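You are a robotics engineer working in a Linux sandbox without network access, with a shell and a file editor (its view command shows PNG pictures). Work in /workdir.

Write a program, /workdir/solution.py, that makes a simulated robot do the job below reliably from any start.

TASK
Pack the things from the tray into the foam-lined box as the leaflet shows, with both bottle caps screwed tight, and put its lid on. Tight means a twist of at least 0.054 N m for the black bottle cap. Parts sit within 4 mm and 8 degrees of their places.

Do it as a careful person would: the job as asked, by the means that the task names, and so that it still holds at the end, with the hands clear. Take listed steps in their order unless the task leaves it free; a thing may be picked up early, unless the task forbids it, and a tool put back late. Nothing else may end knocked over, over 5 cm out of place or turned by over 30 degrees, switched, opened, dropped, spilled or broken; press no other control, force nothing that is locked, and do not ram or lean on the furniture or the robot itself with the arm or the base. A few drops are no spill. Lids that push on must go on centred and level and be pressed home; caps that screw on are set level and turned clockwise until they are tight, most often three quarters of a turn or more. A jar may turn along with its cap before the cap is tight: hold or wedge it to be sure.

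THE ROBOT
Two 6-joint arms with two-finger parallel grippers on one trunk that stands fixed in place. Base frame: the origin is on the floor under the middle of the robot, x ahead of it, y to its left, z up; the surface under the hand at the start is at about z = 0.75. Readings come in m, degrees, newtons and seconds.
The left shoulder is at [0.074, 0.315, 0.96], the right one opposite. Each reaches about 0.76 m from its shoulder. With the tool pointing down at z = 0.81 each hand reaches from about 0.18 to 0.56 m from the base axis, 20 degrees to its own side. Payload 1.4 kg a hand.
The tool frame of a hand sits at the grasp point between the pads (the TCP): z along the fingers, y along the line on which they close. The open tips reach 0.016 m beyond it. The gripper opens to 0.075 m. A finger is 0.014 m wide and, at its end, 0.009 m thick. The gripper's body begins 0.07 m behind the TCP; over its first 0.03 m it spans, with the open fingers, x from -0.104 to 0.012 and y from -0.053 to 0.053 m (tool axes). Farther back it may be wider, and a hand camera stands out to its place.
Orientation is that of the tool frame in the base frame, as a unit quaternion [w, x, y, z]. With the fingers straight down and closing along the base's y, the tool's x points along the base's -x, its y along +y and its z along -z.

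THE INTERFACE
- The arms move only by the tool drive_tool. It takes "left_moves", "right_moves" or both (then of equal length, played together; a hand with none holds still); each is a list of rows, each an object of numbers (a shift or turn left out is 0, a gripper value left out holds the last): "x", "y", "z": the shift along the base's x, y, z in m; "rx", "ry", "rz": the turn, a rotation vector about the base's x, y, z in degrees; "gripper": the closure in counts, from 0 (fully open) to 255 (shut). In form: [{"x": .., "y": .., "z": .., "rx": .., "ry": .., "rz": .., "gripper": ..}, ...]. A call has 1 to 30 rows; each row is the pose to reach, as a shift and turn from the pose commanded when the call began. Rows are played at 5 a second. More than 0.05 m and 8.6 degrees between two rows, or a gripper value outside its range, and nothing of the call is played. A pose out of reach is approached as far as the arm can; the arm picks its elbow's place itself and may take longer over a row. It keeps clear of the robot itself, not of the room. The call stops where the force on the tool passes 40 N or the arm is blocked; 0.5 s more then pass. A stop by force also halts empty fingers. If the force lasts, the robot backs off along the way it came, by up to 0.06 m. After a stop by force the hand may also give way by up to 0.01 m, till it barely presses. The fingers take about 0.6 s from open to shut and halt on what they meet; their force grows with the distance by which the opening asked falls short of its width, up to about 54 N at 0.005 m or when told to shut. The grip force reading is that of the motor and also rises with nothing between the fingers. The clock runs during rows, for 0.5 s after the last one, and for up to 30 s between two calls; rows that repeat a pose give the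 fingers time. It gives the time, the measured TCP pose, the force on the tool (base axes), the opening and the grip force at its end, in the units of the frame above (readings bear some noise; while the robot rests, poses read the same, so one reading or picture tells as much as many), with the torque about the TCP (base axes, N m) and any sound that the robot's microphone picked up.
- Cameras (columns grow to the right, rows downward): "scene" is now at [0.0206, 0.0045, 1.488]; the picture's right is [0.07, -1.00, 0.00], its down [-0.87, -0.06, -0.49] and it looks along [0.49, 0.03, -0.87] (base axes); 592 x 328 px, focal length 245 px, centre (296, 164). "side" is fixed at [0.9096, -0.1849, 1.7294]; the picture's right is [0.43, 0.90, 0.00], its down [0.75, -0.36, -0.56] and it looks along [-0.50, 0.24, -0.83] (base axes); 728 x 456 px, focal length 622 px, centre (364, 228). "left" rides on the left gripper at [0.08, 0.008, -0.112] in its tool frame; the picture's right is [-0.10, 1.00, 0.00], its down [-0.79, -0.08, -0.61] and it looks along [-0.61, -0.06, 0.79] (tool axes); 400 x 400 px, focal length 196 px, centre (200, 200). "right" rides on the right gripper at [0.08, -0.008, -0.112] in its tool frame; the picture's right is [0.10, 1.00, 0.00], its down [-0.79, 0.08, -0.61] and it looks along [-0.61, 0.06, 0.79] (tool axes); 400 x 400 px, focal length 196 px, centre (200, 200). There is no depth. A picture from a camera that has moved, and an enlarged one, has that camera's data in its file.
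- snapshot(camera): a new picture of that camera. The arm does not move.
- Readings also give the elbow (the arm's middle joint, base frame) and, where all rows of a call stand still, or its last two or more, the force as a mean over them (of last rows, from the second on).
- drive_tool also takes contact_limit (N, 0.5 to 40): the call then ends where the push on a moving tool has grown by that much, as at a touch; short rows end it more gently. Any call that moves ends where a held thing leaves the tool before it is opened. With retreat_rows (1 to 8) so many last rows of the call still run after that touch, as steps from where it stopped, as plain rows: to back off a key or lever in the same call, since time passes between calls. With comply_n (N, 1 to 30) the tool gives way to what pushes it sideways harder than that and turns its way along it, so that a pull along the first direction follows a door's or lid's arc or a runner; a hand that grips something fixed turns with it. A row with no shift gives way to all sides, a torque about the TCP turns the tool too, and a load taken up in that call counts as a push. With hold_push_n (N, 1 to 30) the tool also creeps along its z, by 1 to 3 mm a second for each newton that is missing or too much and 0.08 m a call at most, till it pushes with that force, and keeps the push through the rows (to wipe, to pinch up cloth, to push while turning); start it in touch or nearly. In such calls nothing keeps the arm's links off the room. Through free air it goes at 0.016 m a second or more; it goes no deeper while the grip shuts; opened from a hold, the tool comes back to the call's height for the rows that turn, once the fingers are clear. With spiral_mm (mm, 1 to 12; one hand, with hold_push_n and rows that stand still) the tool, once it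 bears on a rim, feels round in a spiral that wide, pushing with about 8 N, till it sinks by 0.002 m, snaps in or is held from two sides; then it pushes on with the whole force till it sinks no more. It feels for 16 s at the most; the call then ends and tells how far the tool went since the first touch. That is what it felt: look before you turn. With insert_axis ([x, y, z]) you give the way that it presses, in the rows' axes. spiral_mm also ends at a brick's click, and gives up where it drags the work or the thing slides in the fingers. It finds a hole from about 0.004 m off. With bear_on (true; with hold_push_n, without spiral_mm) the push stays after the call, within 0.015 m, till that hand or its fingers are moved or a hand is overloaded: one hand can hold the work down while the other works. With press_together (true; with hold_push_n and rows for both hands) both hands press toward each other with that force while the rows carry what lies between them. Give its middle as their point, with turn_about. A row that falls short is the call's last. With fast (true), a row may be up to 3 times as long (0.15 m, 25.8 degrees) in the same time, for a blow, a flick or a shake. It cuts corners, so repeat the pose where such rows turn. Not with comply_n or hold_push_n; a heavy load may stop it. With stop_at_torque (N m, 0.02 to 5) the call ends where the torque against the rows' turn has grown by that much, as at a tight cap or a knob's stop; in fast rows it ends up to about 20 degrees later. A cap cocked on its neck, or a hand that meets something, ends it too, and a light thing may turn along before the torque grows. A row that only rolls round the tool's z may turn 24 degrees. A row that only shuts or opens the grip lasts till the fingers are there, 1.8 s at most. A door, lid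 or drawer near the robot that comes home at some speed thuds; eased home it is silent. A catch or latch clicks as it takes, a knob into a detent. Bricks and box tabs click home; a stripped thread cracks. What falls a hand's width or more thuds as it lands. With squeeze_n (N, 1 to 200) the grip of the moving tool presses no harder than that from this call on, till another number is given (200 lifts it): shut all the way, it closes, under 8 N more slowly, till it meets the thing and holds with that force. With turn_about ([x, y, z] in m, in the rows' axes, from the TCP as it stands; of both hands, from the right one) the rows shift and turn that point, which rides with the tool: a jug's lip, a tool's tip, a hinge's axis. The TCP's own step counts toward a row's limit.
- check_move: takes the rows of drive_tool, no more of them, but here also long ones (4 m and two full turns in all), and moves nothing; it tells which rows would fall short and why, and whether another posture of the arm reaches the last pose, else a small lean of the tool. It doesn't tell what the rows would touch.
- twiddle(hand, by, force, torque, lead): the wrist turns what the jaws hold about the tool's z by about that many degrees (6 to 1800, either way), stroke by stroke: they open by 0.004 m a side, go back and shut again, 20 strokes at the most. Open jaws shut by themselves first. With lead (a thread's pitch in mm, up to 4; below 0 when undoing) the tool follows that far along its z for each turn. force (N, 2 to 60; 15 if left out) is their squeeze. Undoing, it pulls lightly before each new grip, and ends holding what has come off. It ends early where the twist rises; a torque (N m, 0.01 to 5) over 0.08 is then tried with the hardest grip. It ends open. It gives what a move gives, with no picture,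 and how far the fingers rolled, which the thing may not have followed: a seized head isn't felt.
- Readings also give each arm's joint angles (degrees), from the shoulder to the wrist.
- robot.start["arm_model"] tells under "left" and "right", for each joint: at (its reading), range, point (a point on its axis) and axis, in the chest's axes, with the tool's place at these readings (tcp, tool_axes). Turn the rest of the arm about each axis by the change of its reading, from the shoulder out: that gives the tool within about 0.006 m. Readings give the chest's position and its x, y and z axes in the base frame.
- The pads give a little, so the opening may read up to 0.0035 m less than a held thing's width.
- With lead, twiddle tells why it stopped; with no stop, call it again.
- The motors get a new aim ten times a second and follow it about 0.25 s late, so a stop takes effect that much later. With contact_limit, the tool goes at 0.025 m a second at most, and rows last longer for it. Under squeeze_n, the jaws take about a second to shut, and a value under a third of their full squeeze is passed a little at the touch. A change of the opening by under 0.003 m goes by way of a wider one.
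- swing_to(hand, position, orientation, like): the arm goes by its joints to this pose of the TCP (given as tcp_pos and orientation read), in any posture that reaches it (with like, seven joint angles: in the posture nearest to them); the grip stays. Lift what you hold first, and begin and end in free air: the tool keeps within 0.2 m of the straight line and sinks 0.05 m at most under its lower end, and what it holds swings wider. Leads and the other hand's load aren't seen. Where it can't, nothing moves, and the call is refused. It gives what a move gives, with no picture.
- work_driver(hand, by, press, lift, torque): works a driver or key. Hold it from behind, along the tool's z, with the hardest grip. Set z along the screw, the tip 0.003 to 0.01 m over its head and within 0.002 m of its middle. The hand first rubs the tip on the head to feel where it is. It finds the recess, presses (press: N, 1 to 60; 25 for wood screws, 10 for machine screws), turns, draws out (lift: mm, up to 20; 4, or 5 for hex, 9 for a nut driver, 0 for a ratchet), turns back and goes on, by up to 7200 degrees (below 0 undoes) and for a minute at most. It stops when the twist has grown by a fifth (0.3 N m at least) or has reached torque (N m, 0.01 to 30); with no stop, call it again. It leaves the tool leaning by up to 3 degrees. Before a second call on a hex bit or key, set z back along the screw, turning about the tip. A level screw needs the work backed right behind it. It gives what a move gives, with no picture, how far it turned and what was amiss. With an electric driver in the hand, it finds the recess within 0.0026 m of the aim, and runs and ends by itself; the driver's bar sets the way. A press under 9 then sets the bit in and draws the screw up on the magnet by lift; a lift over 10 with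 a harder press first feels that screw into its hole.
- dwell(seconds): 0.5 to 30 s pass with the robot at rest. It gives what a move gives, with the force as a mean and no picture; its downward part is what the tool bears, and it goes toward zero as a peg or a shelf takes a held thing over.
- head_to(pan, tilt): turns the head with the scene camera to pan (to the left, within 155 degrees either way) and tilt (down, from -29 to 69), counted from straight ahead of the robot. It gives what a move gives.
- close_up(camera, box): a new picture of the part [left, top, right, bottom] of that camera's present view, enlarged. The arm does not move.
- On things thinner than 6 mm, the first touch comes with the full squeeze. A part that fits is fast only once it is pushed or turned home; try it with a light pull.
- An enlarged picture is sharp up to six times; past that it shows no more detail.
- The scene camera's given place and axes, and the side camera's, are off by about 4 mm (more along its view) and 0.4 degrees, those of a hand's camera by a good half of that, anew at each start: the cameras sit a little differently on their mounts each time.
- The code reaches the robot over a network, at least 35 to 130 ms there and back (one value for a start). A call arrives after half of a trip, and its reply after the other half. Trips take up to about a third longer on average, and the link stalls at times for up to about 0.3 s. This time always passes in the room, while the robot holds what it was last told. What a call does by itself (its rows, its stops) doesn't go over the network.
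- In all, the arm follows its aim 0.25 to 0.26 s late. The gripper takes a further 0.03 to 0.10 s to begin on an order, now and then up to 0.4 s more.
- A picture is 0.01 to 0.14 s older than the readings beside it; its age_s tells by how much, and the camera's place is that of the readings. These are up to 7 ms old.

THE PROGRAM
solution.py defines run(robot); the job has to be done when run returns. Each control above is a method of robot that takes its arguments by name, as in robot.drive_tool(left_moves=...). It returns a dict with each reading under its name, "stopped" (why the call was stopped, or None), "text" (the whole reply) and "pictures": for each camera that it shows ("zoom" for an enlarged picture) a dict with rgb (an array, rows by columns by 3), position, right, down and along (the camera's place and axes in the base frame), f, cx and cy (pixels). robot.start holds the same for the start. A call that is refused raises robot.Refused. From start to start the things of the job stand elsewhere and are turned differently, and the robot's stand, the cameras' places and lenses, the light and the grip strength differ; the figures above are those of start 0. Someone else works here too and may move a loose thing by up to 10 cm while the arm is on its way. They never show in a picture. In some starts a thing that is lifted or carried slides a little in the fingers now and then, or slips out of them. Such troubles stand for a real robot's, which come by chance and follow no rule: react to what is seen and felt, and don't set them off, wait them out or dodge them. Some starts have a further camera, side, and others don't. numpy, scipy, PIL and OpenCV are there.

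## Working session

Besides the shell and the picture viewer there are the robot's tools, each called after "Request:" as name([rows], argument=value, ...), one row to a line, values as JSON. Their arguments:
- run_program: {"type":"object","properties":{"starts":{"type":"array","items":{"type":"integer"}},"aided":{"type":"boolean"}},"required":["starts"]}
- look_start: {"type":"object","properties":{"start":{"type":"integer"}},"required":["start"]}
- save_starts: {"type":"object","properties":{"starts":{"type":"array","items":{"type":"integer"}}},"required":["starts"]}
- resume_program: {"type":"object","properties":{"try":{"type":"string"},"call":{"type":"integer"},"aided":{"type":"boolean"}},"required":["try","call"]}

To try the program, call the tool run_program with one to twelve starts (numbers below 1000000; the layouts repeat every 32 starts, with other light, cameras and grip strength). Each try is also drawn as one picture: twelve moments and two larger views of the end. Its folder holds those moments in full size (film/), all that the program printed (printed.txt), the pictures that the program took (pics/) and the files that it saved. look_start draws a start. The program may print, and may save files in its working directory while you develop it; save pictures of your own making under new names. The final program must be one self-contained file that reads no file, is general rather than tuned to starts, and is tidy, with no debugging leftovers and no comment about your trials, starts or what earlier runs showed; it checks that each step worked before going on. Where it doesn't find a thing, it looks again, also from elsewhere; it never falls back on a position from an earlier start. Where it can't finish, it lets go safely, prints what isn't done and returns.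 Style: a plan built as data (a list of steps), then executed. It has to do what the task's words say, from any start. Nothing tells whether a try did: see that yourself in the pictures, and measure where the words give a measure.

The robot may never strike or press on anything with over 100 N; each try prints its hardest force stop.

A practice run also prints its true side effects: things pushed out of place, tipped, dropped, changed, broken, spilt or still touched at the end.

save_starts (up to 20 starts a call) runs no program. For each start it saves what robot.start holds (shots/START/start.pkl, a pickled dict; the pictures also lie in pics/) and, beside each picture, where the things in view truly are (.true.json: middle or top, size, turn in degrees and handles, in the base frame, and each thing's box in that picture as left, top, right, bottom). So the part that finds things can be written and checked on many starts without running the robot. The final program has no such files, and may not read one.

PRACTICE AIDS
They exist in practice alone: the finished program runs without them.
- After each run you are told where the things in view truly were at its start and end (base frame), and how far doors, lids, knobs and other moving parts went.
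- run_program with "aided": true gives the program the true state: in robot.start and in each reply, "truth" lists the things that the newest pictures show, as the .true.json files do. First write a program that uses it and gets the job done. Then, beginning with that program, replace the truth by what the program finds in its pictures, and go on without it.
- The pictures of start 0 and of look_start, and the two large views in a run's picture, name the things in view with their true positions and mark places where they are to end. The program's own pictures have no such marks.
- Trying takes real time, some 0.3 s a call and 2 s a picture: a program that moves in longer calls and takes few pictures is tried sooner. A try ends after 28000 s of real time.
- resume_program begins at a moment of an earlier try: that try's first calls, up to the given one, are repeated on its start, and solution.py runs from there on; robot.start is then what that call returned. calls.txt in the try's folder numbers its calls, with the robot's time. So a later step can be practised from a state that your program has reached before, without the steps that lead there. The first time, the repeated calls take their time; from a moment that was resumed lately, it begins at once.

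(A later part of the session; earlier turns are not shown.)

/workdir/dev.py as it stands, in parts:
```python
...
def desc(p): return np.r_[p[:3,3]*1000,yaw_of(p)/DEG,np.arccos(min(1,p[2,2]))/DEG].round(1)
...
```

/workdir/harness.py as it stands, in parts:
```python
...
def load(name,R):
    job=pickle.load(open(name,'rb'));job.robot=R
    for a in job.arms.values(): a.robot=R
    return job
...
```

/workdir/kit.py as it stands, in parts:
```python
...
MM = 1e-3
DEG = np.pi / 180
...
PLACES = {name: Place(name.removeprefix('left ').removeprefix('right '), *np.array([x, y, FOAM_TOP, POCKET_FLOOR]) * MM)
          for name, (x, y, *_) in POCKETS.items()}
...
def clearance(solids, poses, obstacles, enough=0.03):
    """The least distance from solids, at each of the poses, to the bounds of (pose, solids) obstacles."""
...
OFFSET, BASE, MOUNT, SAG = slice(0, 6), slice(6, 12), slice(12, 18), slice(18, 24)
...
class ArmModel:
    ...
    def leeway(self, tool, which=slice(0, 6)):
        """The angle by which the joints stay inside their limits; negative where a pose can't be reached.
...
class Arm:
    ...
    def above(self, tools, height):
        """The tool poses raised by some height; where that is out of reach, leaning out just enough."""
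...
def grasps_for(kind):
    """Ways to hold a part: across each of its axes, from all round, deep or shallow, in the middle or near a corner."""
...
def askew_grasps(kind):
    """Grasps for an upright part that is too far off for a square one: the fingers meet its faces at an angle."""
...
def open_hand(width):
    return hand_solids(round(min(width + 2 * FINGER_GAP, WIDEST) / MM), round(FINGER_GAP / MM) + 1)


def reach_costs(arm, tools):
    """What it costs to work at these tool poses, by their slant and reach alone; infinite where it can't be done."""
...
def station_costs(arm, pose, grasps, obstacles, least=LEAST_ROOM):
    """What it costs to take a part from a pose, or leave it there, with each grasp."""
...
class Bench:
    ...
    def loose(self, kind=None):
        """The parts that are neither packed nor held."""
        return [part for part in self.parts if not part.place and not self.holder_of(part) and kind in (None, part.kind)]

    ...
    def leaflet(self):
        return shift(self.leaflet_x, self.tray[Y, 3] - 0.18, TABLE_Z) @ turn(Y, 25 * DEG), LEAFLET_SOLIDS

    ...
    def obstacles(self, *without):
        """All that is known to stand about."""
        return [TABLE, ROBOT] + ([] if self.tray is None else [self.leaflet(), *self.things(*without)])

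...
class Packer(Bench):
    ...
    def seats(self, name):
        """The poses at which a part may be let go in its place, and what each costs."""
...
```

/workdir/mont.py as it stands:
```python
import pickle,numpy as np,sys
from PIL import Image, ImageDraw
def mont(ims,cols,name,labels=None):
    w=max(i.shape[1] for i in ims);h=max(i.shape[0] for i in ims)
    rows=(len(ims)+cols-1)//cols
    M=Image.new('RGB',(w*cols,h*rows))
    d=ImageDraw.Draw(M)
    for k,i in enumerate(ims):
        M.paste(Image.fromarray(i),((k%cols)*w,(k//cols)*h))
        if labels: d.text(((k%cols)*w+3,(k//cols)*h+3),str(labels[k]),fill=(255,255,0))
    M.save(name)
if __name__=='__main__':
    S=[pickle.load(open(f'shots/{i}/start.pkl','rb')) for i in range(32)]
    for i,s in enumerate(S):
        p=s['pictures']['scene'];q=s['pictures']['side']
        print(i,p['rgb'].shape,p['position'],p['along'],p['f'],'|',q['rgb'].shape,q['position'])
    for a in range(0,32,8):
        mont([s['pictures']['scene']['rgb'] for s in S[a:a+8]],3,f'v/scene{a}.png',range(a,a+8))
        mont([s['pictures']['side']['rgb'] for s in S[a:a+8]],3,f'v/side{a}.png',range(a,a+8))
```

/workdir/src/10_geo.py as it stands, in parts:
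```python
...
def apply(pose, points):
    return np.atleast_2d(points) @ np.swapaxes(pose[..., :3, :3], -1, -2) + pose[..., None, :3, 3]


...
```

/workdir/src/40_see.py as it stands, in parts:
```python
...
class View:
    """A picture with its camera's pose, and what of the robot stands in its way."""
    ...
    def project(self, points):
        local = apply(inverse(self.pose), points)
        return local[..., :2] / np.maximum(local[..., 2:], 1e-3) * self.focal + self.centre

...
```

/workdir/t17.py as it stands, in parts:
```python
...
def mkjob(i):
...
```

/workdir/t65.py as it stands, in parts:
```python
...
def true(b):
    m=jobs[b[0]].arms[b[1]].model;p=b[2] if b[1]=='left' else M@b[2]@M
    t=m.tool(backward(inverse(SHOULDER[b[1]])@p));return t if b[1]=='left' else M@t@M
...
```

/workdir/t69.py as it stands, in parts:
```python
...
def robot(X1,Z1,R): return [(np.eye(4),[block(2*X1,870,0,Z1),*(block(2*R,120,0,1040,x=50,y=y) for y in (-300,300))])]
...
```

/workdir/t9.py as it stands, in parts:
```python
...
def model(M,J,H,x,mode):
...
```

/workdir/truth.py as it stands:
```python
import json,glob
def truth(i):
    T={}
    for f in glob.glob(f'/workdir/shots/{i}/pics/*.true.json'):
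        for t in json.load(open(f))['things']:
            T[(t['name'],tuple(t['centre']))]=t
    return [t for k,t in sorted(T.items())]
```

```bash
cd /workdir; cat rep.py t13.py t17.py t50.py t51.py; python rep.py 034
```

```text
"""rep.py RUN: short account of each start"""
import sys,glob,re
for d in sorted(glob.glob(f'/workdir/runs/{sys.argv[1]}*')):
    L=open(d+'/log.txt').read().split('\n');print('#####',d.split('/')[-1],L[-2][:60],'picks',sum(' grip ' in l for l in L),'tries',sum('  in [' in l for l in L),'seats',sum(' seated ' in l for l in L))
    for l in L:
        if any(w in l for w in ('TROUBLE','CRASH','screwed','pressed','gone','confirm','True'*(' follow' in l)or'@@',*sys.argv[2:])): print(l[:230])
from t17 import *
for i in map(int,sys.argv[1:]):
    job=mkjob(i);t0=time.process_time();o=[];n=0
    if len(job.parts)!=16: o.append('only %d'%len(job.parts))
    for title,m,places in PLAN:
        if m is Job.close: places=('lid',)
        elif m is not Job.pack: continue
        txt=''
        for _ in range(12):
            w=[p for p in places if not job.packed(p) and job.loose(PLACES[p].kind)]
            if not w: break
            try: part,err,leg=job.choose(w)
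            except Trouble as e:
                txt+=' !!'+str(w);
                for p in w:
                    q=job.loose(PLACES[p].kind)[0];q.place=p;q.pose=job.seats(p)[0][0]
                break
            t=part.pose@leg.grasp;n+=1
            txt+=' '+(part.kind[:2]+part.kind.split()[-1][:2] if ' ' in part.kind else part.kind[:4])+':'+leg.arm.side[0].upper()+'%d'%np.round(np.arccos(np.clip(-t[2,2],-1,1))/DEG)+('*' if err[0] is None else '')
            if leg.end is None:
                arm=leg.arm;arm.part=part;arm.held=squared(inverse(leg.grasp),part.kind,1);arm.opening=leg.width;job.source=(part.pose,t)
                l2=job.plan(part,*err);txt+='~'
                if l2 is None: l2=job.way_back(arm);txt+='?'
                arm.part=None;leg=l2
            part.pose=leg.end
            if leg.final:
                part.place=err[0];txt+='.' if leg.end[2,2]>.9999 else '/'
                part.pose=job.box@standing(*(inverse(job.box)@leg.end)[:2,3],PLACES[err[0]].floor,yaw_of(inverse(job.box)@leg.end))
        o.append(txt)
    print(i,'%.0fs'%(time.process_time()-t0),n,''.join(o),flush=True)
from dev import *
from harness import truthparts
def mkjob(i):
    s=pickle.load(open(f'shots/{i}/start.pkl','rb'));job=Job(Fake(s));job.park=lambda *a:None;T=truth(i);b=[t for t in T if 'box' in t['name']][0]
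    f=f'shots/{i}/furn.pkl';job.box=standing(*b['centre'][:2],.75,b['yaw']*DEG)
    if not os.path.exists(f):
        V=[View(s['pictures'][c]) for c in ('scene','side')];best=lambda *a:on_table(max((job.spot(a[0],[v],*a[1:]) for v in V),key=lambda f:f.support*f.count/(f.count+50)).pose)
        pickle.dump((best(TRAY,job.box[:3,3]+[0.05,0.33,0],(0.15,0.13),np.arange(-15,16,1.5)*DEG),best(LID,job.box[:3,3]-[0,.33,0],(.08,.08),np.arange(-110,-70,2.5)*DEG)),open(f,'wb'))
    job.tray,lid=pickle.load(open(f,'rb'))
    job.lid=Part('lid',lid);job.lid_place=lid;job.leaflet_x=apply(job.box,BOX.corners)[:,X].max()
    job.parts=[job.lid]+truthparts(T);return job
from t17 import *
def upto(job,name):
    for title,m,places in PLAN:
        if m is not Job.pack: continue
        for p in places:
            if p==name: return
            q=job.loose(PLACES[p].kind)[0];q.place=p;q.pose=job.seats(p)[0][0]
if __name__=='__main__':
  for a in sys.argv[1:]:
    i,name=a.split(':');job=mkjob(int(i))
    if name!='lid': upto(job,name)
    part=job.loose(PLACES[name].kind)[0];g=grasps_for(part.kind);O=job.obstacles(part)
    print(a,desc(job.box),desc(part.pose),len(g.tools),'lid',desc(job.lid.pose))
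    for arm in job.arms.values():
        tk=station_costs(arm,part.pose,g,O);print(' ',arm.side,'take',np.isfinite(tk).sum(),'reach',np.isfinite(reach_costs(arm,part.pose@g.tools)).sum(),'askew',np.isfinite(station_costs(arm,part.pose,askew_grasps(part.kind),O)).sum() if name!='lid' else 0,
          'leave',[int(np.isfinite(station_costs(arm,e,g,O)).sum()) for e in job.seats(name)[0]],'reach',[int(np.isfinite(reach_costs(arm,e@g.tools)).sum()) for e in job.seats(name)[0]])
    print('  rests',len(job.rests(part)[0]))
from t50 import *
def why(job,arm,pose,g,part,n=5):
    T=pose@g.tools;rc=reach_costs(arm,T);idx=np.flatnonzero(np.isfinite(rc))
    names=['table','leaflet','box','tray']+[p.kind for p in job.parts if p is not part];O=job.obstacles(part)
    R=np.array([[min(clearance(open_hand(g.widths[k]),arm.above(T[k],h),[o],.02)[0] for h in (0,.012,.028,.05,.09)) for o in O] for k in idx])
    for j in np.argsort(-R.min(1))[:n]:
        print('   ',arm.side,g.tools[idx[j]][:3,3]*1000,g.tools[idx[j]][:3,1],g.tools[idx[j]][:3,2],[(names[m],round(R[j,m]*1000,1)) for m in np.argsort(R[j])[:3]])
for a in sys.argv[1:]:
    i,name,what=a.split(':');job=mkjob(int(i));upto(job,name);part=job.loose(PLACES[name].kind)[0];g=grasps_for(part.kind)
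    print(a,'tray',desc(job.tray),desc(part.pose))
    if what=='l':
        for e in job.seats(name)[0][[0,2]]: why(job,job.arms['right'],e,g,part,3)
    else: why(job,job.arms['left'],part.pose,g,part)
##### 034_start115 [1072 2840s 500c] == let go 1 picks 3 tries 3 seats 3
[94 231s 44c] confirm brown bottle [(0.68, 186), (0.76, 134), (0.68, 134)] [0.444 0.14  0.753]
[101 261s 58c] confirm heater [(0.73, 287), (0.63, 140), (0.61, 150)] [0.553 0.275 0.755]
[203 418s 75c] TROUBLE screw on the teal bottle's cap Lost('the cap is not on its bottle') twist:2038<screw_on:2065<attempt:2175
[274 608s 105c] confirm cap [(0.03, 6), (0.14, 34), (0.17, 36)] [ 0.348 -0.132  0.79 ]
[281 630s 110c] confirm cap [(0.1, 51), (0.18, 56), (0.17, 48)] [0.4   0.055 0.789]
[306 681s 123c] TROUBLE screw on the teal bottle's cap Trouble('not found: cap') survey:1548<recover:2149<attempt:2175
[359 823s 138c] confirm cap [(0.1, 65), (0.05, 52), (0.09, 40)] [0.51  0.154 0.764]
[366 846s 145c] confirm cap [(0.05, 48), (0.08, 42), (0.07, 45)] [0.552 0.187 0.764]
[394 922s 155c] confirm cap [(0.27, 40), (0.27, 69), (0.26, 68)] [ 0.388 -0.205  0.789]
[401 945s 162c] confirm cap [(0.07, 25), (0.05, 28), (0.08, 32)] [0.326 0.009 0.789]
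[424 1004s 174c] TROUBLE screw on the teal bottle's cap Trouble('not found: cap') survey:1548<recover:2149<attempt:2175
[494 1207s 206c] confirm cap [(0.02, 12), (0.31, 49), (0.02, 14)] [ 0.36 -0.2   0.79]
[501 1231s 213c] confirm cap [(0.0, 0), (0.39, 50), (0.5, 52)] [ 0.359 -0.153  0.78 ]
[523 1285s 228c] TROUBLE screw on the teal bottle's cap Trouble('not found: cap') survey:1548<recover:2149<attempt:2175
[573 1425s 243c] confirm cap [(0.1, 67), (0.04, 48), (0.08, 46)] [0.495 0.141 0.764]
[580 1449s 251c] confirm cap [(0.06, 34), (0.12, 35), (0.12, 17)] [0.547 0.185 0.754]
[608 1521s 260c] confirm cap [(0.02, 26), (0.21, 36), (0.18, 23)] [ 0.349 -0.135  0.79 ]
[615 1544s 266c] confirm cap [(0.16, 51), (0.23, 54), (0.25, 48)] [0.399 0.052 0.79 ]
[636 1594s 279c] TROUBLE screw on the teal bottle's cap Trouble('not found: cap') survey:1548<recover:2149<attempt:2175
[685 1739s 297c] confirm cap [(0.11, 48), (0.08, 45), (0.09, 40)] [0.51  0.151 0.763]
[692 1764s 304c] confirm cap [(0.07, 62), (0.05, 48), (0.06, 45)] [0.497 0.14  0.763]
[720 1838s 314c] confirm cap [(0.0, 0), (0.11, 75), (0.16, 66)] [ 0.368 -0.209  0.792]
[727 1861s 321c] confirm cap [(0.0, 0), (0.18, 78), (0.18, 54)] [ 0.368 -0.185  0.792]
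[751 1923s 333c] TROUBLE screw on the teal bottle's cap Trouble('not found: cap') survey:1548<recover:2149<attempt:2175
[821 2131s 372c] confirm cap [(0.27, 34), (0.26, 52), (0.22, 72)] [ 0.39 -0.19  0.79]
[828 2157s 381c] confirm cap [(0.0, 0), (0.31, 51), (0.35, 75)] [ 0.351 -0.153  0.79 ]
[850 2211s 395c] TROUBLE screw on the teal bottle's cap Trouble('not found: cap') survey:1548<recover:2149<attempt:2175
[898 2353s 411c] confirm cap [(0.21, 49), (0.15, 22), (0.05, 34)] [0.551 0.196 0.764]
[927 2436s 426c] confirm cap [(0.02, 8), (0.26, 37), (0.39, 14)] [ 0.353 -0.156  0.79 ]
[934 2459s 432c] confirm cap [(0.0, 0), (0.31, 56), (0.47, 48)] [ 0.34  -0.155  0.79 ]
[956 2512s 448c] TROUBLE screw on the teal bottle's cap Trouble('not found: cap') survey:1548<recover:2149<attempt:2175
[1006 2654s 463c] confirm cap [(0.28, 27), (0.32, 41), (0.24, 27)] [0.444 0.379 0.764]
[1013 2679s 470c] confirm cap [(0.03, 33), (0.21, 38), (0.19, 29)] [0.577 0.229 0.754]
[1041 2755s 481c] confirm cap [(0.33, 55), (0.37, 49), (0.29, 75)] [ 0.375 -0.193  0.79 ]
[1048 2779s 488c] confirm cap [(0.0, 0), (0.43, 64), (0.52, 71)] [ 0.369 -0.15   0.789]
[1072 2840s 500c] TROUBLE screw on the teal bottle's cap Trouble('not found: cap') survey:1548<recover:2149<attempt:2175
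##### 034_start116 [1042 1976s 200c] == let go 1 picks 15 tries 21 seats 11
[218 395s 40c]  screwed 552 0.79 [0.4 0.4 -1.7 | -1.0 0.9 0.0] [ 18.25  -55.1    60.373]
[299 529s 44c]  screwed 564 0.88 [-0.3 0.3 1.6 | -1.1 -0.3 -0.0] [-17.676 -55.141  63.544]
[562 856s 68c] TROUBLE pack the plugs Trouble('the heater does not go into its place') enter:1903<insert:1910<deliver:1789<pack:1760<attempt:2175
[699 1074s 89c] TROUBLE pack the reels Trouble('no way was found to pack the white reel') choose:1730<pack:1755<attempt:2175
[743 1187s 93c] gone cotton buds 0.3539218760421373 365
[743 1187s 104c] TROUBLE pack the reels Trouble('no way was found to pack the white reel') choose:1730<pack:1755<attempt:2175
[786 1301s 117c] TROUBLE pack the reels Trouble('no way was found to pack the white reel') choose:1730<pack:1755<attempt:2175
[828 1414s 131c] TROUBLE pack the reels Trouble('no way was found to pack the white reel') choose:1730<pack:1755<attempt:2175
[872 1528s 145c] TROUBLE pack the reels Trouble('no way was found to pack the white reel') choose:1730<pack:1755<attempt:2175
[915 1642s 160c] TROUBLE pack the reels Trouble('no way was found to pack the white reel') choose:1730<pack:1755<attempt:2175
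[957 1755s 173c] TROUBLE pack the reels Trouble('no way was found to pack the white reel') choose:1730<pack:1755<attempt:2175
[999 1864s 186c] TROUBLE pack the reels Trouble('no way was found to pack the white reel') choose:1730<pack:1755<attempt:2175
[1042 1976s 200c] TROUBLE pack the reels Trouble('no way was found to pack the white reel') choose:1730<pack:1755<attempt:2175
##### 034_start120 [939 1484s 114c] saved 13 picks 22 tries 32 seats 19
[212 391s 38c]  screwed 540 0.85 [0.3 -0.2 1.1 | 0.7 0.8 0.2] [ 18.273 -54.894  63.09 ]
[241 433s 48c] TROUBLE screw on the brown bottle's cap Lost('the cap is not where it was') sight:1616<reach_round:1825<pick:1838<pack:1759<screw_on:2059
[376 697s 72c]  screwed 546 0.85 [-0.0 -0.4 1.5 | 0.8 0.7 0.1] [-17.739 -55.17   63.593]
[495 842s 83c] TROUBLE pack the soap and the batteries Trouble('the battery does not go into its place') enter:1903<insert:1910<deliver:1789<pack:1760<attempt:2175
[933 1473s 113c]  pressed [-1.1 0.0 -0.8 | 0.3 0.5 -0.1] [2.3 0.2 7.2] []
##### 034_start124 [1120 1926s 173c] saved 13 picks 23 tries 30 seats 19
[88 208s 31c] confirm cap [(0.0, 0), (0.25, 73), (0.42, 41)] [0.645 0.513 0.764]
[95 228s 34c] confirm cap [(0.29, 26), (0.29, 38), (0.24, 29)] [0.407 0.508 0.754]
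[102 248s 38c] confirm cap [(0.25, 18), (0.43, 54), (0.32, 60)] [0.553 0.506 0.764]
[109 270s 43c] confirm cap [(0.0, 0), (0.16, 51), (0.29, 12)] [0.661 0.505 0.765]
[137 348s 52c] confirm cap [(0.02, 25), (0.34, 23), (0.34, 29)] [ 0.338 -0.069  0.791]
[144 371s 59c] confirm cap [(0.04, 25), (0.13, 25), (0.34, 36)] [ 0.338 -0.04   0.79 ]
[151 394s 65c] confirm cap [(0.14, 22), (0.18, 22), (0.29, 36)] [ 0.338 -0.052  0.79 ]
[158 418s 73c] confirm cap [(0.06, 36), (0.09, 22), (0.15, 21)] [0.331 0.152 0.79 ]
[180 471s 96c] TROUBLE find the parts Trouble('not found: cap, cap') survey:1548<attempt:2175
[389 865s 117c]  screwed 582 0.9 [0.4 0.2 -0.8 | -0.7 0.5 0.0] [ 18.431 -54.616  60.939]
[463 992s 120c]  screwed 558 0.87 [-0.6 0.5 1.3 | -0.9 -0.8 -0.0] [-16.899 -54.774  63.249]
[997 1692s 162c] TROUBLE pack the cartons Trouble('the cotton buds does not go into its place') enter:1903<insert:1910<deliver:1789<pack:1760<attempt:2175
[1113 1914s 173c]  pressed [-0.8 -0.3 -1.4 | 0.1 0.2 -0.0] [1.3 1.3 6.9] []
##### 034_start125 [1325 2316s 164c] == let go 1 picks 25 tries 29 seats 16
[171 293s 34c] TROUBLE pack the bottles Trouble('the brown bottle does not go into its place') enter:1903<insert:1910<deliver:1789<pack:1760<attempt:2175
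[370 637s 56c]  screwed 540 0.72 [-0.8 -0.1 -1.6 | -0.2 -1.9 0.1] [ 19.266 -55.17   60.533]
[449 772s 63c]  screwed 552 0.7 [-0.5 -0.7 0.6 | 1.7 -0.9 -0.1] [-17.95  -55.523  62.666]
[985 1487s 122c] TROUBLE pack the cartons Trouble('no way was found to pack the thread') choose:1730<pack:1755<attempt:2175
[1028 1592s 127c] TROUBLE pack the cartons Trouble('no way was found to pack the thread') choose:1730<pack:1755<attempt:2175
[1070 1692s 132c] TROUBLE pack the cartons Trouble('no way was found to pack the thread') choose:1730<pack:1755<attempt:2175
[1112 1796s 136c] TROUBLE pack the cartons Trouble('no way was found to pack the thread') choose:1730<pack:1755<attempt:2175
[1155 1899s 141c] TROUBLE pack the cartons Trouble('no way was found to pack the thread') choose:1730<pack:1755<attempt:2175
[1198 2002s 147c] TROUBLE pack the cartons Trouble('no way was found to pack the thread') choose:1730<pack:1755<attempt:2175
[1239 2104s 154c] TROUBLE pack the cartons Trouble('no way was found to pack the thread') choose:1730<pack:1755<attempt:2175
[1282 2210s 159c] TROUBLE pack the cartons Trouble('no way was found to pack the thread') choose:1730<pack:1755<attempt:2175
[1325 2316s 164c] TROUBLE pack the cartons Trouble('no way was found to pack the thread') choose:1730<pack:1755<attempt:2175
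##### 034_start126 [1042 1563s 136c] saved 13 picks 26 tries 30 seats 18
[242 427s 53c]  screwed 552 0.88 [-0.6 0.4 -0.8 | -0.7 -1.2 -0.0] [ 18.431 -54.452  61.291]
[334 541s 70c] TROUBLE screw on the brown bottle's cap Trouble('the cap does not go into its place') enter:1903<insert:1910<deliver:1789<pack:1760<screw_on:2059
[469 798s 83c]  screwed 606 0.87 [0.6 -0.6 -2.1 | 1.4 1.3 0.2] [-18.239 -54.788  59.909]
[1035 1552s 136c]  pressed [-1.6 0.7 -1.4 | 0.5 0.5 0.0] [2.2 1.1 7.6] []
##### 034_start130 [1560 2598s 325c] saved 13 picks 36 tries 60 seats 19
[91 222s 46c] confirm white tube [(0.08, 67), (0.49, 85), (0.23, 150)] [0.591 0.354 0.754]
[98 253s 61c] confirm white tube [(0.65, 14), (0.47, 99), (0.66, 60)] [0.572 0.355 0.764]
[249 490s 78c]  screwed 540 0.78 [0.1 0.2 -1.4 | -0.5 -0.0 0.0] [ 18.3   -54.435  60.721]
[311 563s 85c] TROUBLE screw on the brown bottle's cap Trouble('the cap does not go into its place') enter:1903<insert:1910<deliver:1789<pack:1760<screw_on:2059
[426 752s 98c] TROUBLE screw on the brown bottle's cap Trouble('the cap does not go into its place') enter:1903<insert:1910<deliver:1789<pack:1760<screw_on:2059
[546 989s 111c]  screwed 552 0.6 [1.3 -0.4 -0.5 | 0.5 2.3 0.0] [-18.117 -53.454  61.539]
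[661 1146s 123c] TROUBLE pack the soap and the batteries Lost('the white reel is not where it was') check_around:1640<deliver:1784<pack:1760<attempt:2175
[715 1264s 128c] gone cotton buds 0.32455073200492635 579
[715 1264s 128c] gone green tube 0.4101153509070755 596
[715 1264s 128c] gone plasters 0.28147896176008763 503
[715 1264s 128c] gone thread 0.35687727127604024 411
[715 1264s 128c] gone adaptor 0.40639063911350304 1101
[722 1295s 143c] confirm white reel [(0.77, 105), (0.62, 176), (0.59, 180)] [0.622 0.112 0.763]
[955 1608s 163c] TROUBLE pack the plugs Trouble('the heater does not go into its place') enter:1903<insert:1910<deliver:1789<pack:1760<attempt:2175
[1012 1734s 169c] gone white tube 0.32429752892610636 594
[1554 2587s 325c]  pressed [-0.2 0.2 -2.1 | 0.6 0.3 0.1] [0.9 0.8 7.3] []
##### 034_start131 [1229 1961s 177c] saved 13 picks 30 tries 43 seats 18
[92 219s 43c] confirm brown bottle [(0.6, 131), (0.75, 134), (0.69, 134)] [0.413 0.144 0.753]
[99 248s 56c] confirm heater [(0.8, 277), (0.63, 141), (0.66, 278)] [0.57  0.144 0.756]
[281 534s 83c]  screwed 564 0.88 [0.4 -0.3 -1.8 | 0.0 1.3 0.0] [ 18.195 -55.433  60.098]
[343 611s 91c] TROUBLE screw on the brown bottle's cap Trouble('the cap does not go into its place') enter:1903<insert:1910<deliver:1789<pack:1760<screw_on:2059
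[466 864s 104c]  screwed 558 0.84 [0.5 0.1 -0.8 | -0.3 0.9 0.0] [-17.553 -54.702  61.174]
[1105 1735s 164c] TROUBLE pack the cartons Trouble('the cotton buds does not go into its place') enter:1903<insert:1910<deliver:1789<pack:1760<attempt:2175
[1223 1952s 177c]  pressed [-0.6 0.6 -1.9 | 0.1 0.2 0.0] [-0.7  0.7  8.4] []
##### 034_start141 [832 1277s 85c] saved 13 picks 22 tries 20 seats 18
[219 408s 38c]  screwed 558 0.69 [-0.1 0.1 -0.8 | -0.5 0.3 -0.0] [ 18.409 -53.954  61.186]
[288 531s 41c]  screwed 576 0.84 [0.0 0.2 0.4 | 0.6 -0.2 0.1] [-18.502 -54.392  62.114]
[824 1265s 84c]  pressed [-0.3 0.4 -0.4 | 0.2 0.2 0.0] [0.9 1.6 8.2] ['head pan, tilt: [-15.8, 65.6]']
##### 034_start145 [855 1339s 104c] saved 13 picks 21 tries 33 seats 18
[218 397s 46c]  screwed 576 0.69 [-0.4 -0.3 1.7 | 0.6 -0.7 -0.0] [ 19.055 -54.026  63.467]
[295 533s 53c]  screwed 570 0.74 [-0.2 -0.1 -0.6 | 0.1 -0.3 0.1] [-17.442 -54.673  61.117]
[603 940s 81c] TROUBLE pack the tubes Trouble('the white tube does not go into its place') enter:1903<insert:1910<deliver:1789<pack:1760<attempt:2175
[849 1328s 104c]  pressed [-0.4 0.9 -0.5 | 0.0 0.2 0.0] [0.4 1.6 8.7] ['head pan, tilt: [-17.4, 68.8]']
```

```bash
cd /workdir; cat dev.py sub.py sf.py; ls runs/034_start116 runs/034_start125; ls shots | tr '\n' ' '
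```

```text
import os;os.environ["OPENBLAS_NUM_THREADS"]="1"
import sys,pickle,time,json
sys.path.insert(0,'/workdir')
from kit import *
from mont import mont
from truth import truth
np.set_printoptions(precision=3,suppress=True,linewidth=200)
def draw(view,things,scale=2,blockers=(),img=None,col=(255,255,0)):
    im=cv2.resize(view.rgb,None,fx=scale,fy=scale,interpolation=cv2.INTER_CUBIC) if img is None else img
    for sh,po in things:
        p,a,rim=visible_edges(sh,po,view,blockers)
        for u,r in zip(view.project(apply(po,p)) if len(p) else [],rim):
            x,y=(u+.5)*scale
            im[int(y),int(x)]=col if r>.5 else (255,0,255)
    return im
def desc(p): return np.r_[p[:3,3]*1000,yaw_of(p)/DEG,np.arccos(min(1,p[2,2]))/DEG].round(1)
def rectv(v,o,ex,ey,w,h,res,grid=None):
    i,j=np.meshgrid(np.arange(w)-w/2+.5,np.arange(h)-h/2+.5)
    P=np.array(o)+i[...,None]*res*np.array(ex)+j[...,None]*res*np.array(ey)
    uv=v.project(P).astype(np.float32);im=cv2.remap(v.rgb,uv[...,0],uv[...,1],cv2.INTER_CUBIC)
    if grid:
        g=grid/res
        for a in np.arange(-int(w/2/g),int(w/2/g)+1):
            for b in np.arange(-int(h/2/g),int(h/2/g)+1):
                x,y=int(w/2+a*g),int(h/2+b*g)
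                im[max(y-1,0):y+1,max(x-1,0):x+1]=(255,0,0) if a==0 or b==0 else (0,255,255)
    return im
def tri(obs):
    A=0;b=0;R=[]
    for v,u in obs:
        d=v.pose[:3,:3]@unit(np.r_[(np.array(u)-v.centre)/v.focal,1]);P=np.eye(3)-np.outer(d,d);A=A+P;b=b+P@v.pose[:3,3];R.append((P,v.pose[:3,3]))
    x=np.linalg.solve(A,b);return x,[round(np.linalg.norm(P@(x-c))*1e3,1) for P,c in R]
def shapefit(make,x0,views,sig,blockers=(),widths=(4,3,2,1.5,1,1,.7,.7),rimonly=False):
    x=np.array(x0,float);sig=np.array(sig,float)
    for w in widths:
        sh,po=make(x);per=[make(x+1e-3*e) for e in np.eye(len(x))];J=[];r=[];W=[]
        for v in views:
            eye=(inverse(po)@v.pose)[:3,3];P,idx,rim=sh.contour(eye);idx=idx[v.sees(apply(po,P[idx]),blockers)]
            if rimonly: idx=idx[rim[idx]]
            if len(idx): idx=idx[~hidden(P[idx],eye,sh.solids,-.3*MM)]
            if len(idx)<3: continue
            px,n,_=edge_geometry(P[idx],sh.along[idx],po,v)
            sc=v.focal/np.linalg.norm(eye)/1000;wp=max(.6,w*sc*.4)
            _,o,s=match_edges(P[idx],sh.along[idx],rim[idx],po,v,wp)[:3]
            cols=[]
            for s2,p2 in per:
                Q=s2.contour((inverse(p2)@v.pose)[:3,3])[0]
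                j=np.argmin(((P[idx][:,None]-Q[None])**2).sum(2)+1e-6*(1-abs(sh.along[idx]@s2.along.T)),1)
                cols.append(np.clip(((v.project(apply(p2,Q[j]))-px)*n).sum(1)/1e-3/wp,-200,200))
            J.append(np.array(cols).T);r.append(o);W.append(s)
        J,r,W=map(np.concatenate,(J,r,W));d=0*x
        for _ in range(3):
            ww=W/(1+(r-J@d)**2)**2;H=J.T*ww@J+np.diag(sig**-2);d=np.linalg.solve(H,J.T*ww@r-(x-x0)/sig**2)
        x=x+d
    return x,np.sqrt(np.diag(inverse(H))),ww.mean()
def loadall(f):
    out=[]
    with open(f,'rb') as h:
        while True:
            try: out.append(pickle.load(h))
            except EOFError: return out
import glob
from PIL import Image
def views(run,tags=None,side=None,ns=None):
    want=ns
    rec=loadall(f'/workdir/runs/{run}/rec.pkl');files=sorted((f for f in glob.glob(f'/workdir/runs/{run}/pics/*.png') if '/000_' not in f),key=lambda f:int(os.path.basename(f).split('_')[0]))
    ns=[n for n,name,k,r in rec[1:] for c in (r.get('pictures') or {})];F=dict(zip(ns[::-1],files[::-1]));out=[]
    for d in loadall(f'/workdir/runs/{run}/views.pkl'):
        if (tags is None or d['tag'] in tags) and side in (None,d['side']) and (want is None or d['n'] in want):
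            v=View(dict(rgb=np.array(Image.open(F.get(d['n']) or F[d['n']-1]).convert('RGB')),f=d['f'],cx=d['c'][0]+.5,cy=d['c'][1]+.5),d['pose'],[(d['tool'],hand_solids(round(d['opening']/MM))[:10])])
            v.d=d;v.tag=d['tag'];v.n=d['n'];out.append(v)
    return out
KIND={'brown bath':'brown bottle','teal mouth':'teal bottle','blue trave':'battery','pink soap ':'soap','black trav':'adaptor','white mat ':'heater','orange cub':'charger','white cabl':'white reel','red cable ':'red reel','white show':'white tube','green hand':'green tube','yellow pla':'plasters','purple cot':'cotton buds','beige thre':'thread'}
def truthposes(T):
    out=[]
    for t in T:
        k=KIND.get(t['name'][:10])
        if k is None: continue
        if t['tilt']>45: out.append((k,standing(*t['centre'][:2],t['foot_top_z'][0],t['yaw']*DEG)@postures(SHAPES[k])[1]))
        else: out.append((k,standing(*t['centre'][:2],t['foot_top_z'][0],t['yaw']*DEG)))
    return out
class Fake:
    def __init__(s,start): s.start=start
    def snapshot(s,camera): return s.start
def sub(f,a,b):
    f='/workdir/src/'+[x for x in __import__('os').listdir('/workdir/src') if x.startswith(str(f))][0] if isinstance(f,int) else f
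    s=open(f).read();assert a in s,(f,a);open(f,'w').write(s.replace(a,b))
def between(f,a,b,new):
    f='/workdir/src/'+[x for x in __import__('os').listdir('/workdir/src') if x.startswith(str(f))][0] if isinstance(f,int) else f
    s=open(f).read();i=s.index(a);j=s.index(b,i) if b else len(s);open(f,'w').write(s[:i]+new+s[j:])
"""sf.py run n0 n1 [size]: the program's pictures with their fits drawn in"""
from dev import *
run=sys.argv[1];run=[d for d in sorted(os.listdir('runs')) if d.startswith(run)][0]
ns=set()
for a in sys.argv[2].split(','):
    a=list(map(int,a.split('-')));ns|=set(range(a[0],a[-1]+1))
size=int(sys.argv[3]) if len(sys.argv)>3 else 400
F=loadall(f'runs/{run}/fits.pkl');ims=[];lab=[];B=box_shape()
for v in views(run,ns=ns):
    k=size/v.rgb.shape[1];im=cv2.resize(v.rgb,(size,size),interpolation=cv2.INTER_AREA if k<1 else cv2.INTER_CUBIC)
    for n,kind,pose in F:
        if n==v.n:
            sh=B if kind=='box' else SHAPES[kind];p,a,w=visible_edges(sh,pose,v)
            for u in (v.project(apply(pose,p)) if len(p) else []):
                x,y=((u+.5)*k).astype(int);im[y:y+1+(size>450),x:x+1+(size>450)]=(0,255,255) if kind=='box' else (255,255,0)
    ims.append(im);lab.append(f'{v.n} {v.tag}')
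mont(ims,min(len(ims),1600//size),'v/a.png',lab)
runs/034_start116:
calls.txt
film.png
fits.pkl
job1.pkl
job2.pkl
job3.pkl
job4.pkl
job5.pkl
job6.pkl
job7.pkl
job8.pkl
log.txt
printed.txt
rec.pkl
solution.py
views.pkl

runs/034_start125:
calls.txt
film.png
fits.pkl
job1.pkl
job10.pkl
job2.pkl
job3.pkl
job4.pkl
job5.pkl
job6.pkl
job7.pkl
job8.pkl
job9.pkl
log.txt
printed.txt
rec.pkl
solution.py
views.pkl
0 1 10 11 12 13 14 15 16 17 18 19 2 20 21 22 23 24 25 26 27 28 29 3 30 31 4 5 6 7 8 9 
```

```bash
cd /workdir; cat > t80.py <<'E'
from dev import *
import kit
def loadjob(run,n):
    return pickle.load(open(f'runs/{run}/job{n}.pkl','rb'))
def why(job,arm,pose,g,part,n=5):
    T=pose@g.tools;rc=reach_costs(arm,T);idx=np.flatnonzero(np.isfinite(rc))
    names=['table','robot','leaflet','box','tray']+[p.kind for p in job.parts if p is not part];O=job.obstacles(part)
    if not len(idx): print('   ',arm.side,'no reach; best leeway',arm.model.leeway(T).max()/DEG);return
    R=np.array([[min(clearance(open_hand(g.widths[k]),arm.above(T[k],h),[o],.02)[0] for h in (0,.012,.028,.05,.09)) for o in O] for k in idx])
    for j in np.argsort(-R.min(1))[:n]:
        t=T[idx[j]]
        print('   ',arm.side,g.tools[idx[j]][:3,3]*1000,g.tools[idx[j]][:3,1],g.tools[idx[j]][:3,2],'lee',[round(float(arm.model.leeway(arm.above(t,h))/DEG),1) for h in (0,.012,.028,.05,.09)],[(names[m],round(R[j,m]*1000,1)) for m in np.argsort(R[j])[:3]])
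def report(job,name):
    part=job.loose(PLACES[name].kind)[0];g=grasps_for(part.kind);O=job.obstacles(part)
    print(name,'box',desc(job.box),'part',desc(part.pose),len(g.tools),'lid',desc(job.lid.pose),'tray',desc(job.tray))
    for arm in job.arms.values():
        print(arm.side,'errors',arm.model.errors[OFFSET]/DEG,arm.model.errors[BASE][3:]/MM)
        tk=station_costs(arm,part.pose,g,O);print(' ',arm.side,'take',np.isfinite(tk).sum(),'reach',np.isfinite(reach_costs(arm,part.pose@g.tools)).sum(),'askew',np.isfinite(station_costs(arm,part.pose,askew_grasps(part.kind),O)).sum(),np.isfinite(reach_costs(arm,part.pose@askew_grasps(part.kind).tools)).sum(),
          'leave',[int(np.isfinite(station_costs(arm,e,g,O)).sum()) for e in job.seats(name)[0]],'reach',[int(np.isfinite(reach_costs(arm,e@g.tools)).sum()) for e in job.seats(name)[0]])
    return part,g
if __name__=='__main__':
    job=loadjob('034_start116',8);part,g=report(job,'white reel')
    why(job,job.arms['left'],part.pose,g,part);why(job,job.arms['left'],part.pose,askew_grasps(part.kind),part)
    job=loadjob('034_start125',10);part,g=report(job,'thread')
    for e in job.seats('thread')[0][[0,2,4]]:
        for a in job.arms.values(): why(job,a,e,g,part,3)
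E
python t80.py; grep -n "final\|rest\|askew" runs/034_start125/log.txt | tail -12
```

```text
white reel box [455.9  -2.5 750.4 -90.1   0.1] part [751.5 178.6 749.7 104.9   0. ] 480 lid [ 469.  -316.3  750.   -91.6    0. ] tray [546.5 320.3 750.    0.4   0. ]
left errors [-0.011  0.21   0.178 -1.766  0.011  1.652] [-7.656  4.968  1.229]
  left take 0 reach 5 askew 0 118 leave [6, 6, 9, 9] reach [40, 40, 40, 40]
right errors [ 0.108  0.167 -0.037  1.093 -1.317 -3.525] [ 1.253  4.409 -1.664]
  right take 0 reach 0 askew 0 0 leave [21, 21, 30, 30] reach [80, 80, 80, 80]
    left [ 0.    13.557 49.365] [1. 0. 0.] [ 0.    -0.966 -0.259] lee [13.4, 13.8, 14.1, 14.3, 13.9] [('table', np.float64(-19.6)), ('leaflet', np.float64(-1.2)), ('tray', np.float64(7.6))]
    left [ 0.    12.557 43.365] [1. 0. 0.] [ 0.    -0.966 -0.259] lee [12.9, 13.4, 13.8, 14.1, 13.8] [('table', np.float64(-25.6)), ('leaflet', np.float64(-0.9)), ('tray', np.float64(7.0))]
    left [ 0.     8.693 42.329] [1. 0. 0.] [ 0.    -0.966 -0.259] lee [11.9, 12.3, 12.8, 13.1, 12.9] [('table', np.float64(-26.6)), ('leaflet', np.float64(-12.7)), ('tray', np.float64(5.9))]
    left [ 0.     9.659 40.588] [1. 0. 0.] [ 0.    -0.966 -0.259] lee [12.1, 12.5, 13.0, 13.3, 13.1] [('table', np.float64(-28.4)), ('leaflet', np.float64(-0.2)), ('tray', np.float64(6.1))]
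    left [ 0.     5.796 39.553] [1. 0. 0.] [ 0.    -0.966 -0.259] lee [11.0, 11.4, 11.9, 12.3, 12.1] [('table', np.float64(-29.4)), ('leaflet', np.float64(-12.0)), ('tray', np.float64(5.0))]
    left [ 4.651  6.223 49.557] [ 0.853 -0.492 -0.174] [-0.508 -0.707 -0.492] lee [6.2, 6.2, 6.0, 5.3, 4.4] [('leaflet', np.float64(0.1)), ('tray', np.float64(9.7)), ('table', np.float64(13.7))]
    left [ 0.861  2.671 39.007] [ 0.94  -0.    -0.342] [-0.171 -0.866 -0.47 ] lee [8.1, 8.2, 8.3, 8.0, 6.4] [('leaflet', np.float64(-0.0)), ('table', np.float64(1.2)), ('tray', np.float64(11.8))]
    left [ 4.875  8.444 46.5  ] [ 0.866 -0.5    0.   ] [-0.433 -0.75  -0.5  ] lee [8.2, 8.2, 8.0, 7.4, 5.2] [('leaflet', np.float64(-0.0)), ('tray', np.float64(9.6)), ('table', np.float64(13.6))]
    left [ 2.674  6.269 47.847] [ 0.94  -0.    -0.342] [-0.171 -0.866 -0.47 ] lee [9.7, 9.8, 9.7, 9.3, 7.6] [('leaflet', np.float64(-0.0)), ('table', np.float64(10.0)), ('tray', np.float64(17.9))]
    left [ 2.689  7.534 44.171] [ 0.951 -0.255 -0.174] [-0.308 -0.814 -0.492] lee [8.5, 8.6, 8.4, 8.0, 6.0] [('leaflet', np.float64(-0.1)), ('tray', np.float64(0.6)), ('table', np.float64(8.3))]
thread box [432.4 -91.2 750.2  94.8   0.1] part [489.9 233.  753.9  13.3   0. ] 720 lid [ 401.7 -432.9  750.   -87.1    0. ] tray [484.7 257.8 750.    0.2   0. ]
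left errors [-0.328 -0.106  0.347  0.546  2.244 -0.494] [ -6.048 -11.064  -2.411]
  left take 59 reach 90 askew 1278 2513 leave [0, 0, 0, 0, 0, 0, 0, 0] reach [59, 59, 59, 59, 58, 58, 63, 63]
right errors [-0.556 -0.524 -0.331 -2.583  1.941 -0.914] [-20.848  -8.447  -3.   ]
  right take 0 reach 5 askew 13 161 leave [0, 0, 0, 0, 0, 0, 0, 0] reach [55, 55, 55, 55, 50, 50, 60, 60]
    left [ 4.5    0.    39.794] [ 0. -1.  0.] [-0.5    0.    -0.866] lee [24.5, 24.0, 23.2, 22.0, 18.9] [('box', np.float64(-0.7)), ('green tube', np.float64(14.6)), ('red reel', np.float64(18.5))]
    left [ 5.    0.   38.66] [ 0. -1.  0.] [-0.5    0.    -0.866] lee [24.6, 24.1, 23.3, 22.1, 19.0] [('box', np.float64(-1.2)), ('green tube', np.float64(15.1)), ('red reel', np.float64(18.5))]
    left [ 1.553  0.    35.796] [ 0. -1.  0.] [-0.259  0.    -0.966] lee [16.1, 15.4, 14.5, 12.8, 8.5] [('box', np.float64(-2.0)), ('green tube', np.float64(5.3)), ('red reel', np.float64(14.0))]
    right [-5.365  0.    50.557] [ 0. -1.  0.] [ 0.259  0.    -0.966] lee [2.8, 2.8, 2.8, 2.8, 2.9] [('cap', np.float64(0.1)), ('box', np.float64(2.0)), ('green tube', np.float64(2.3))]
    right [-8.5    0.    49.258] [0. 1. 0.] [ 0.5    0.    -0.866] lee [7.9, 7.0, 5.4, 4.7, 4.7] [('box', np.float64(-5.2)), ('green tube', np.float64(8.9)), ('red reel', np.float64(18.5))]
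    right [-3.365  0.    44.557] [ 0. -1.  0.] [ 0.259  0.    -0.966] lee [2.6, 2.6, 2.6, 2.6, 2.7] [('cap', np.float64(-5.3)), ('green tube', np.float64(-1.7)), ('box', np.float64(2.0))]
    left [ 4.5    0.    39.794] [ 0. -1.  0.] [-0.5    0.    -0.866] lee [24.2, 23.7, 22.8, 21.5, 18.2] [('box', np.float64(-0.7)), ('green tube', np.float64(14.6)), ('red reel', np.float64(18.5))]
    left [ 5.    0.   38.66] [ 0. -1.  0.] [-0.5    0.    -0.866] lee [24.3, 23.8, 23.0, 21.6, 18.4] [('box', np.float64(-1.2)), ('green tube', np.float64(15.1)), ('red reel', np.float64(18.5))]
    left [ 4.243  0.    34.243] [ 0. -1.  0.] [-0.707  0.    -0.707] lee [30.5, 30.2, 29.6, 28.7, 26.3] [('box', np.float64(-1.4)), ('cotton buds', np.float64(14.2)), ('red reel', np.float64(18.5))]
    right [-3.365  0.    44.557] [ 0. -1.  0.] [ 0.259  0.    -0.966] lee [2.6, 2.6, 2.6, 2.6, 2.7] [('cap', np.float64(1.2)), ('box', np.float64(2.0)), ('green tube', np.float64(2.3))]
    right [-5.365  0.    50.557] [ 0. -1.  0.] [ 0.259  0.    -0.966] lee [2.8, 2.8, 2.8, 2.8, 2.9] [('cap', np.float64(1.1)), ('box', np.float64(2.0)), ('green tube', np.float64(2.3))]
    right [-2.329  0.    40.693] [ 0. -1.  0.] [ 0.259  0.    -0.966] lee [2.5, 2.5, 2.5, 2.5, 2.6] [('cap', np.float64(-2.6)), ('green tube', np.float64(1.1)), ('box', np.float64(2.0))]
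    left [ 0.  0. 51.] [ 0. -1.  0.] [ 0.  0. -1.] lee [6.8, 5.6, 3.7, 5.5, 4.5] [('green tube', np.float64(0.8)), ('box', np.float64(7.9)), ('red reel', np.float64(16.1))]
    left [ 0.  0. 45.] [ 0. -1.  0.] [ 0.  0. -1.] lee [7.2, 6.1, 4.3, 3.3, 5.5] [('green tube', np.float64(0.8)), ('box', np.float64(7.9)), ('red reel', np.float64(15.4))]
    left [ 0.  0. 40.] [ 0. -1.  0.] [ 0.  0. -1.] lee [7.5, 6.5, 4.8, 3.9, 3.3] [('green tube', np.float64(0.8)), ('box', np.float64(7.9)), ('cap', np.float64(14.8))]
    right [-5.365  0.    50.557] [ 0. -1.  0.] [ 0.259  0.    -0.966] lee [2.3, 2.4, 2.4, 2.4, 2.4] [('green tube', np.float64(0.8)), ('cap', np.float64(3.2)), ('box', np.float64(7.0))]
    right [-3.365  0.    44.557] [ 0. -1.  0.] [ 0.259  0.    -0.966] lee [2.1, 2.2, 2.2, 2.2, 2.2] [('cap', np.float64(-1.7)), ('green tube', np.float64(-1.0)), ('box', np.float64(6.6))]
    right [-2.329  0.    40.693] [ 0. -1.  0.] [ 0.259  0.    -0.966] lee [2.0, 2.1, 2.1, 2.1, 2.1] [('cap', np.float64(-1.7)), ('green tube', np.float64(-1.0)), ('box', np.float64(6.3))]
345:[682 1083s 93c] heater heater left final cost 3.3 slant 30 tilt 0 [15.5    0.    46.794] [ 0. -1.  0.]
366:[711 1120s 97c] red reel red reel left rest cost 4.8 slant 30 tilt 0 [-3.     0.    43.196] [0. 1. 0.]
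379:[738 1154s 98c] red reel red reel left final cost 2.4 slant 0 tilt -0 [ 0.  0. 44.] [0. 1. 0.]
396:[763 1186s 102c] white reel white reel left rest cost 5.4 slant 45 tilt -0 [ 0.     4.243 42.243] [1. 0. 0.]
410:[786 1218s 105c] white reel white reel left final cost 2.4 slant 15 tilt 0 [-2.588  0.    47.659] [0. 1. 0.]
430:[814 1253s 107c] green tube green tube left final cost 3.8 slant 30 tilt 0 [ 6.5    0.    51.258] [ 0. -1.  0.]
448:[846 1290s 109c] white tube white tube left rest cost 5.7 slant 30 tilt -0 [ 3.     0.    43.196] [ 0. -1.  0.]
461:[871 1320s 111c] white tube white tube right final cost 3.3 slant 30 tilt -0 [-6.5    0.    51.258] [0. 1. 0.]
477:[896 1356s 112c]  rests 0.71 83 [-0.3 -1.5 0.1 | -0.1 0.7 -1.1] [-0.3 0.4 0.1 | 0.1 1.0 -0.9]
484:[904 1366s 116c] plasters plasters left rest cost 6.0 slant 0 tilt 0 [ 0.  0. 40.] [ 0. -1.  0.]
497:[927 1403s 118c] plasters plasters right final cost 4.0 slant 30 tilt -0 [-6.5    0.    47.258] [0. 1. 0.]
514:[955 1447s 120c] cotton buds cotton buds left final cost 2.8 slant 15 tilt 0 [ 1.553  0.    61.796] [ 0. -1.  0.]
```

View /workdir/runs/034_start116/film.png

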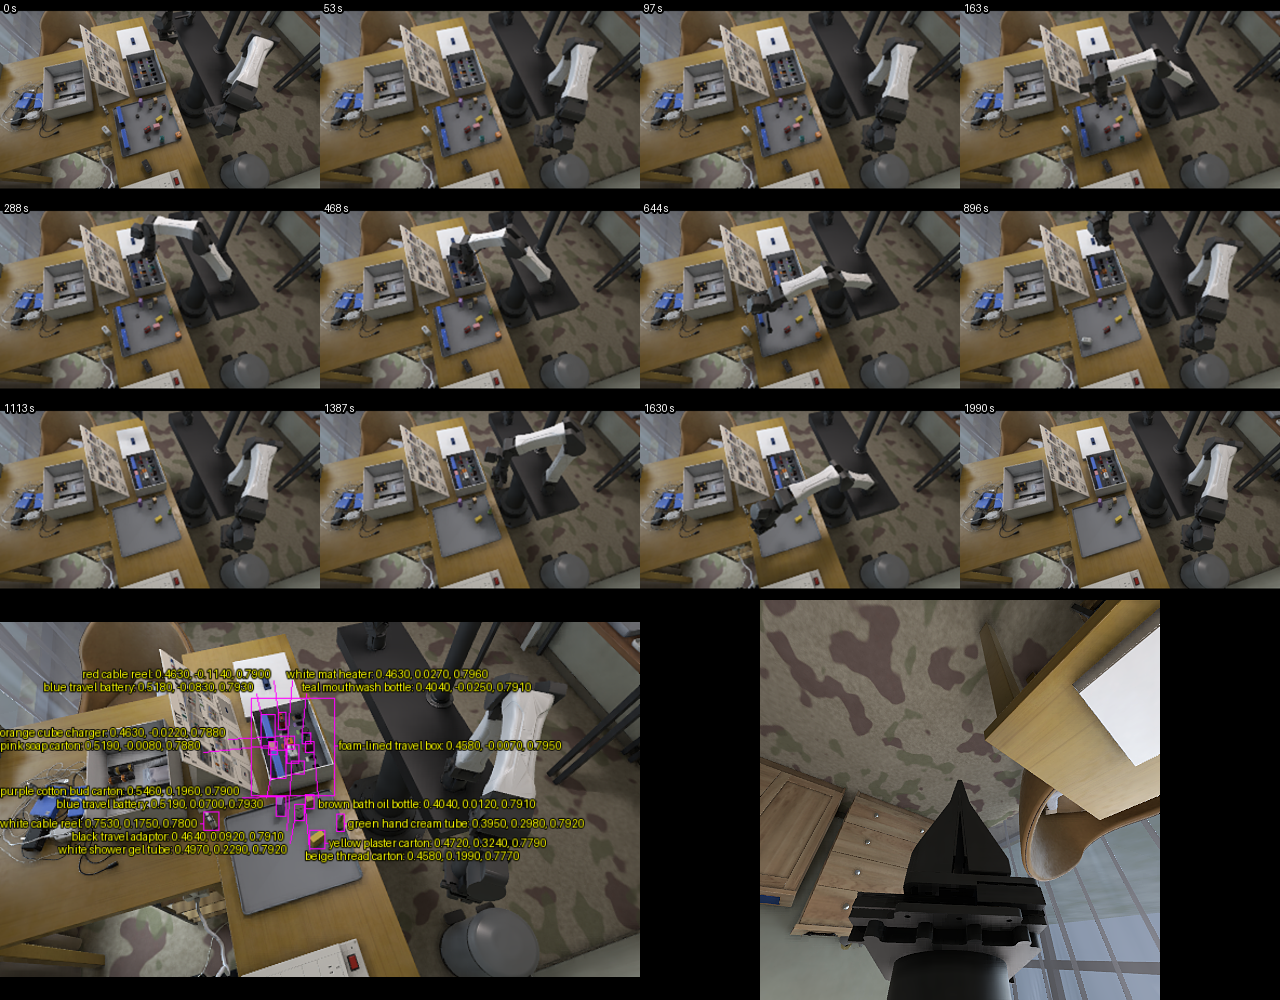

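```bash
cd /workdir; cat > t81.py <<'E'
from t17 import *
ims=[];lab=[]
for i in map(int,sys.argv[1:]):
    job=mkjob(i);s=job.robot.start
    for c in ('side','scene'):
        v=View(s['pictures'][c]);im=cv2.resize(v.rgb,None,fx=2,fy=2,interpolation=cv2.INTER_CUBIC)
        pose,_=job.leaflet()
        P=apply(pose,np.array([(0,0,0),(0,0,.32),(0,-.5,.32),(0,-.5,0)]))
        cv2.polylines(im,[((v.project(P)+.5)*2).astype(np.int32)],True,(0,255,255),1)
        u=(v.project(np.array([[job.leaflet_x+.05,job.box[1,3]+.08,.85]]))[0]*2).astype(int);r=260 if c=='side' else 200
        im=np.pad(im,((400,400),(400,400),(0,0)))[u[1]+400-r:u[1]+400+r,u[0]+400-r:u[0]+400+r]
        ims.append(cv2.resize(im,(400,400)));lab.append(f'{i} {c}')
mont(ims,4,'v/a.png',lab)
E
python t81.py 20 5 6 29 0 1; python - <<'E'
import json,glob
T=json.load(open(glob.glob('/workdir/shots/20/pics/*side.true.json')[0]))
print([t['name'] for t in (T if isinstance(T,list) else T.get('things',T))][:30])
E
```

```text
['foam-lined travel box', 'brown bath oil bottle', 'teal mouthwash bottle', 'blue travel battery', 'blue travel battery', 'pink soap carton', 'black travel adaptor', 'white mat heater', 'orange cube charger', 'white cable reel', 'red cable reel', 'white shower gel tube', 'green hand cream tube', 'yellow plaster carton', 'purple cotton bud carton', 'beige thread carton']
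```

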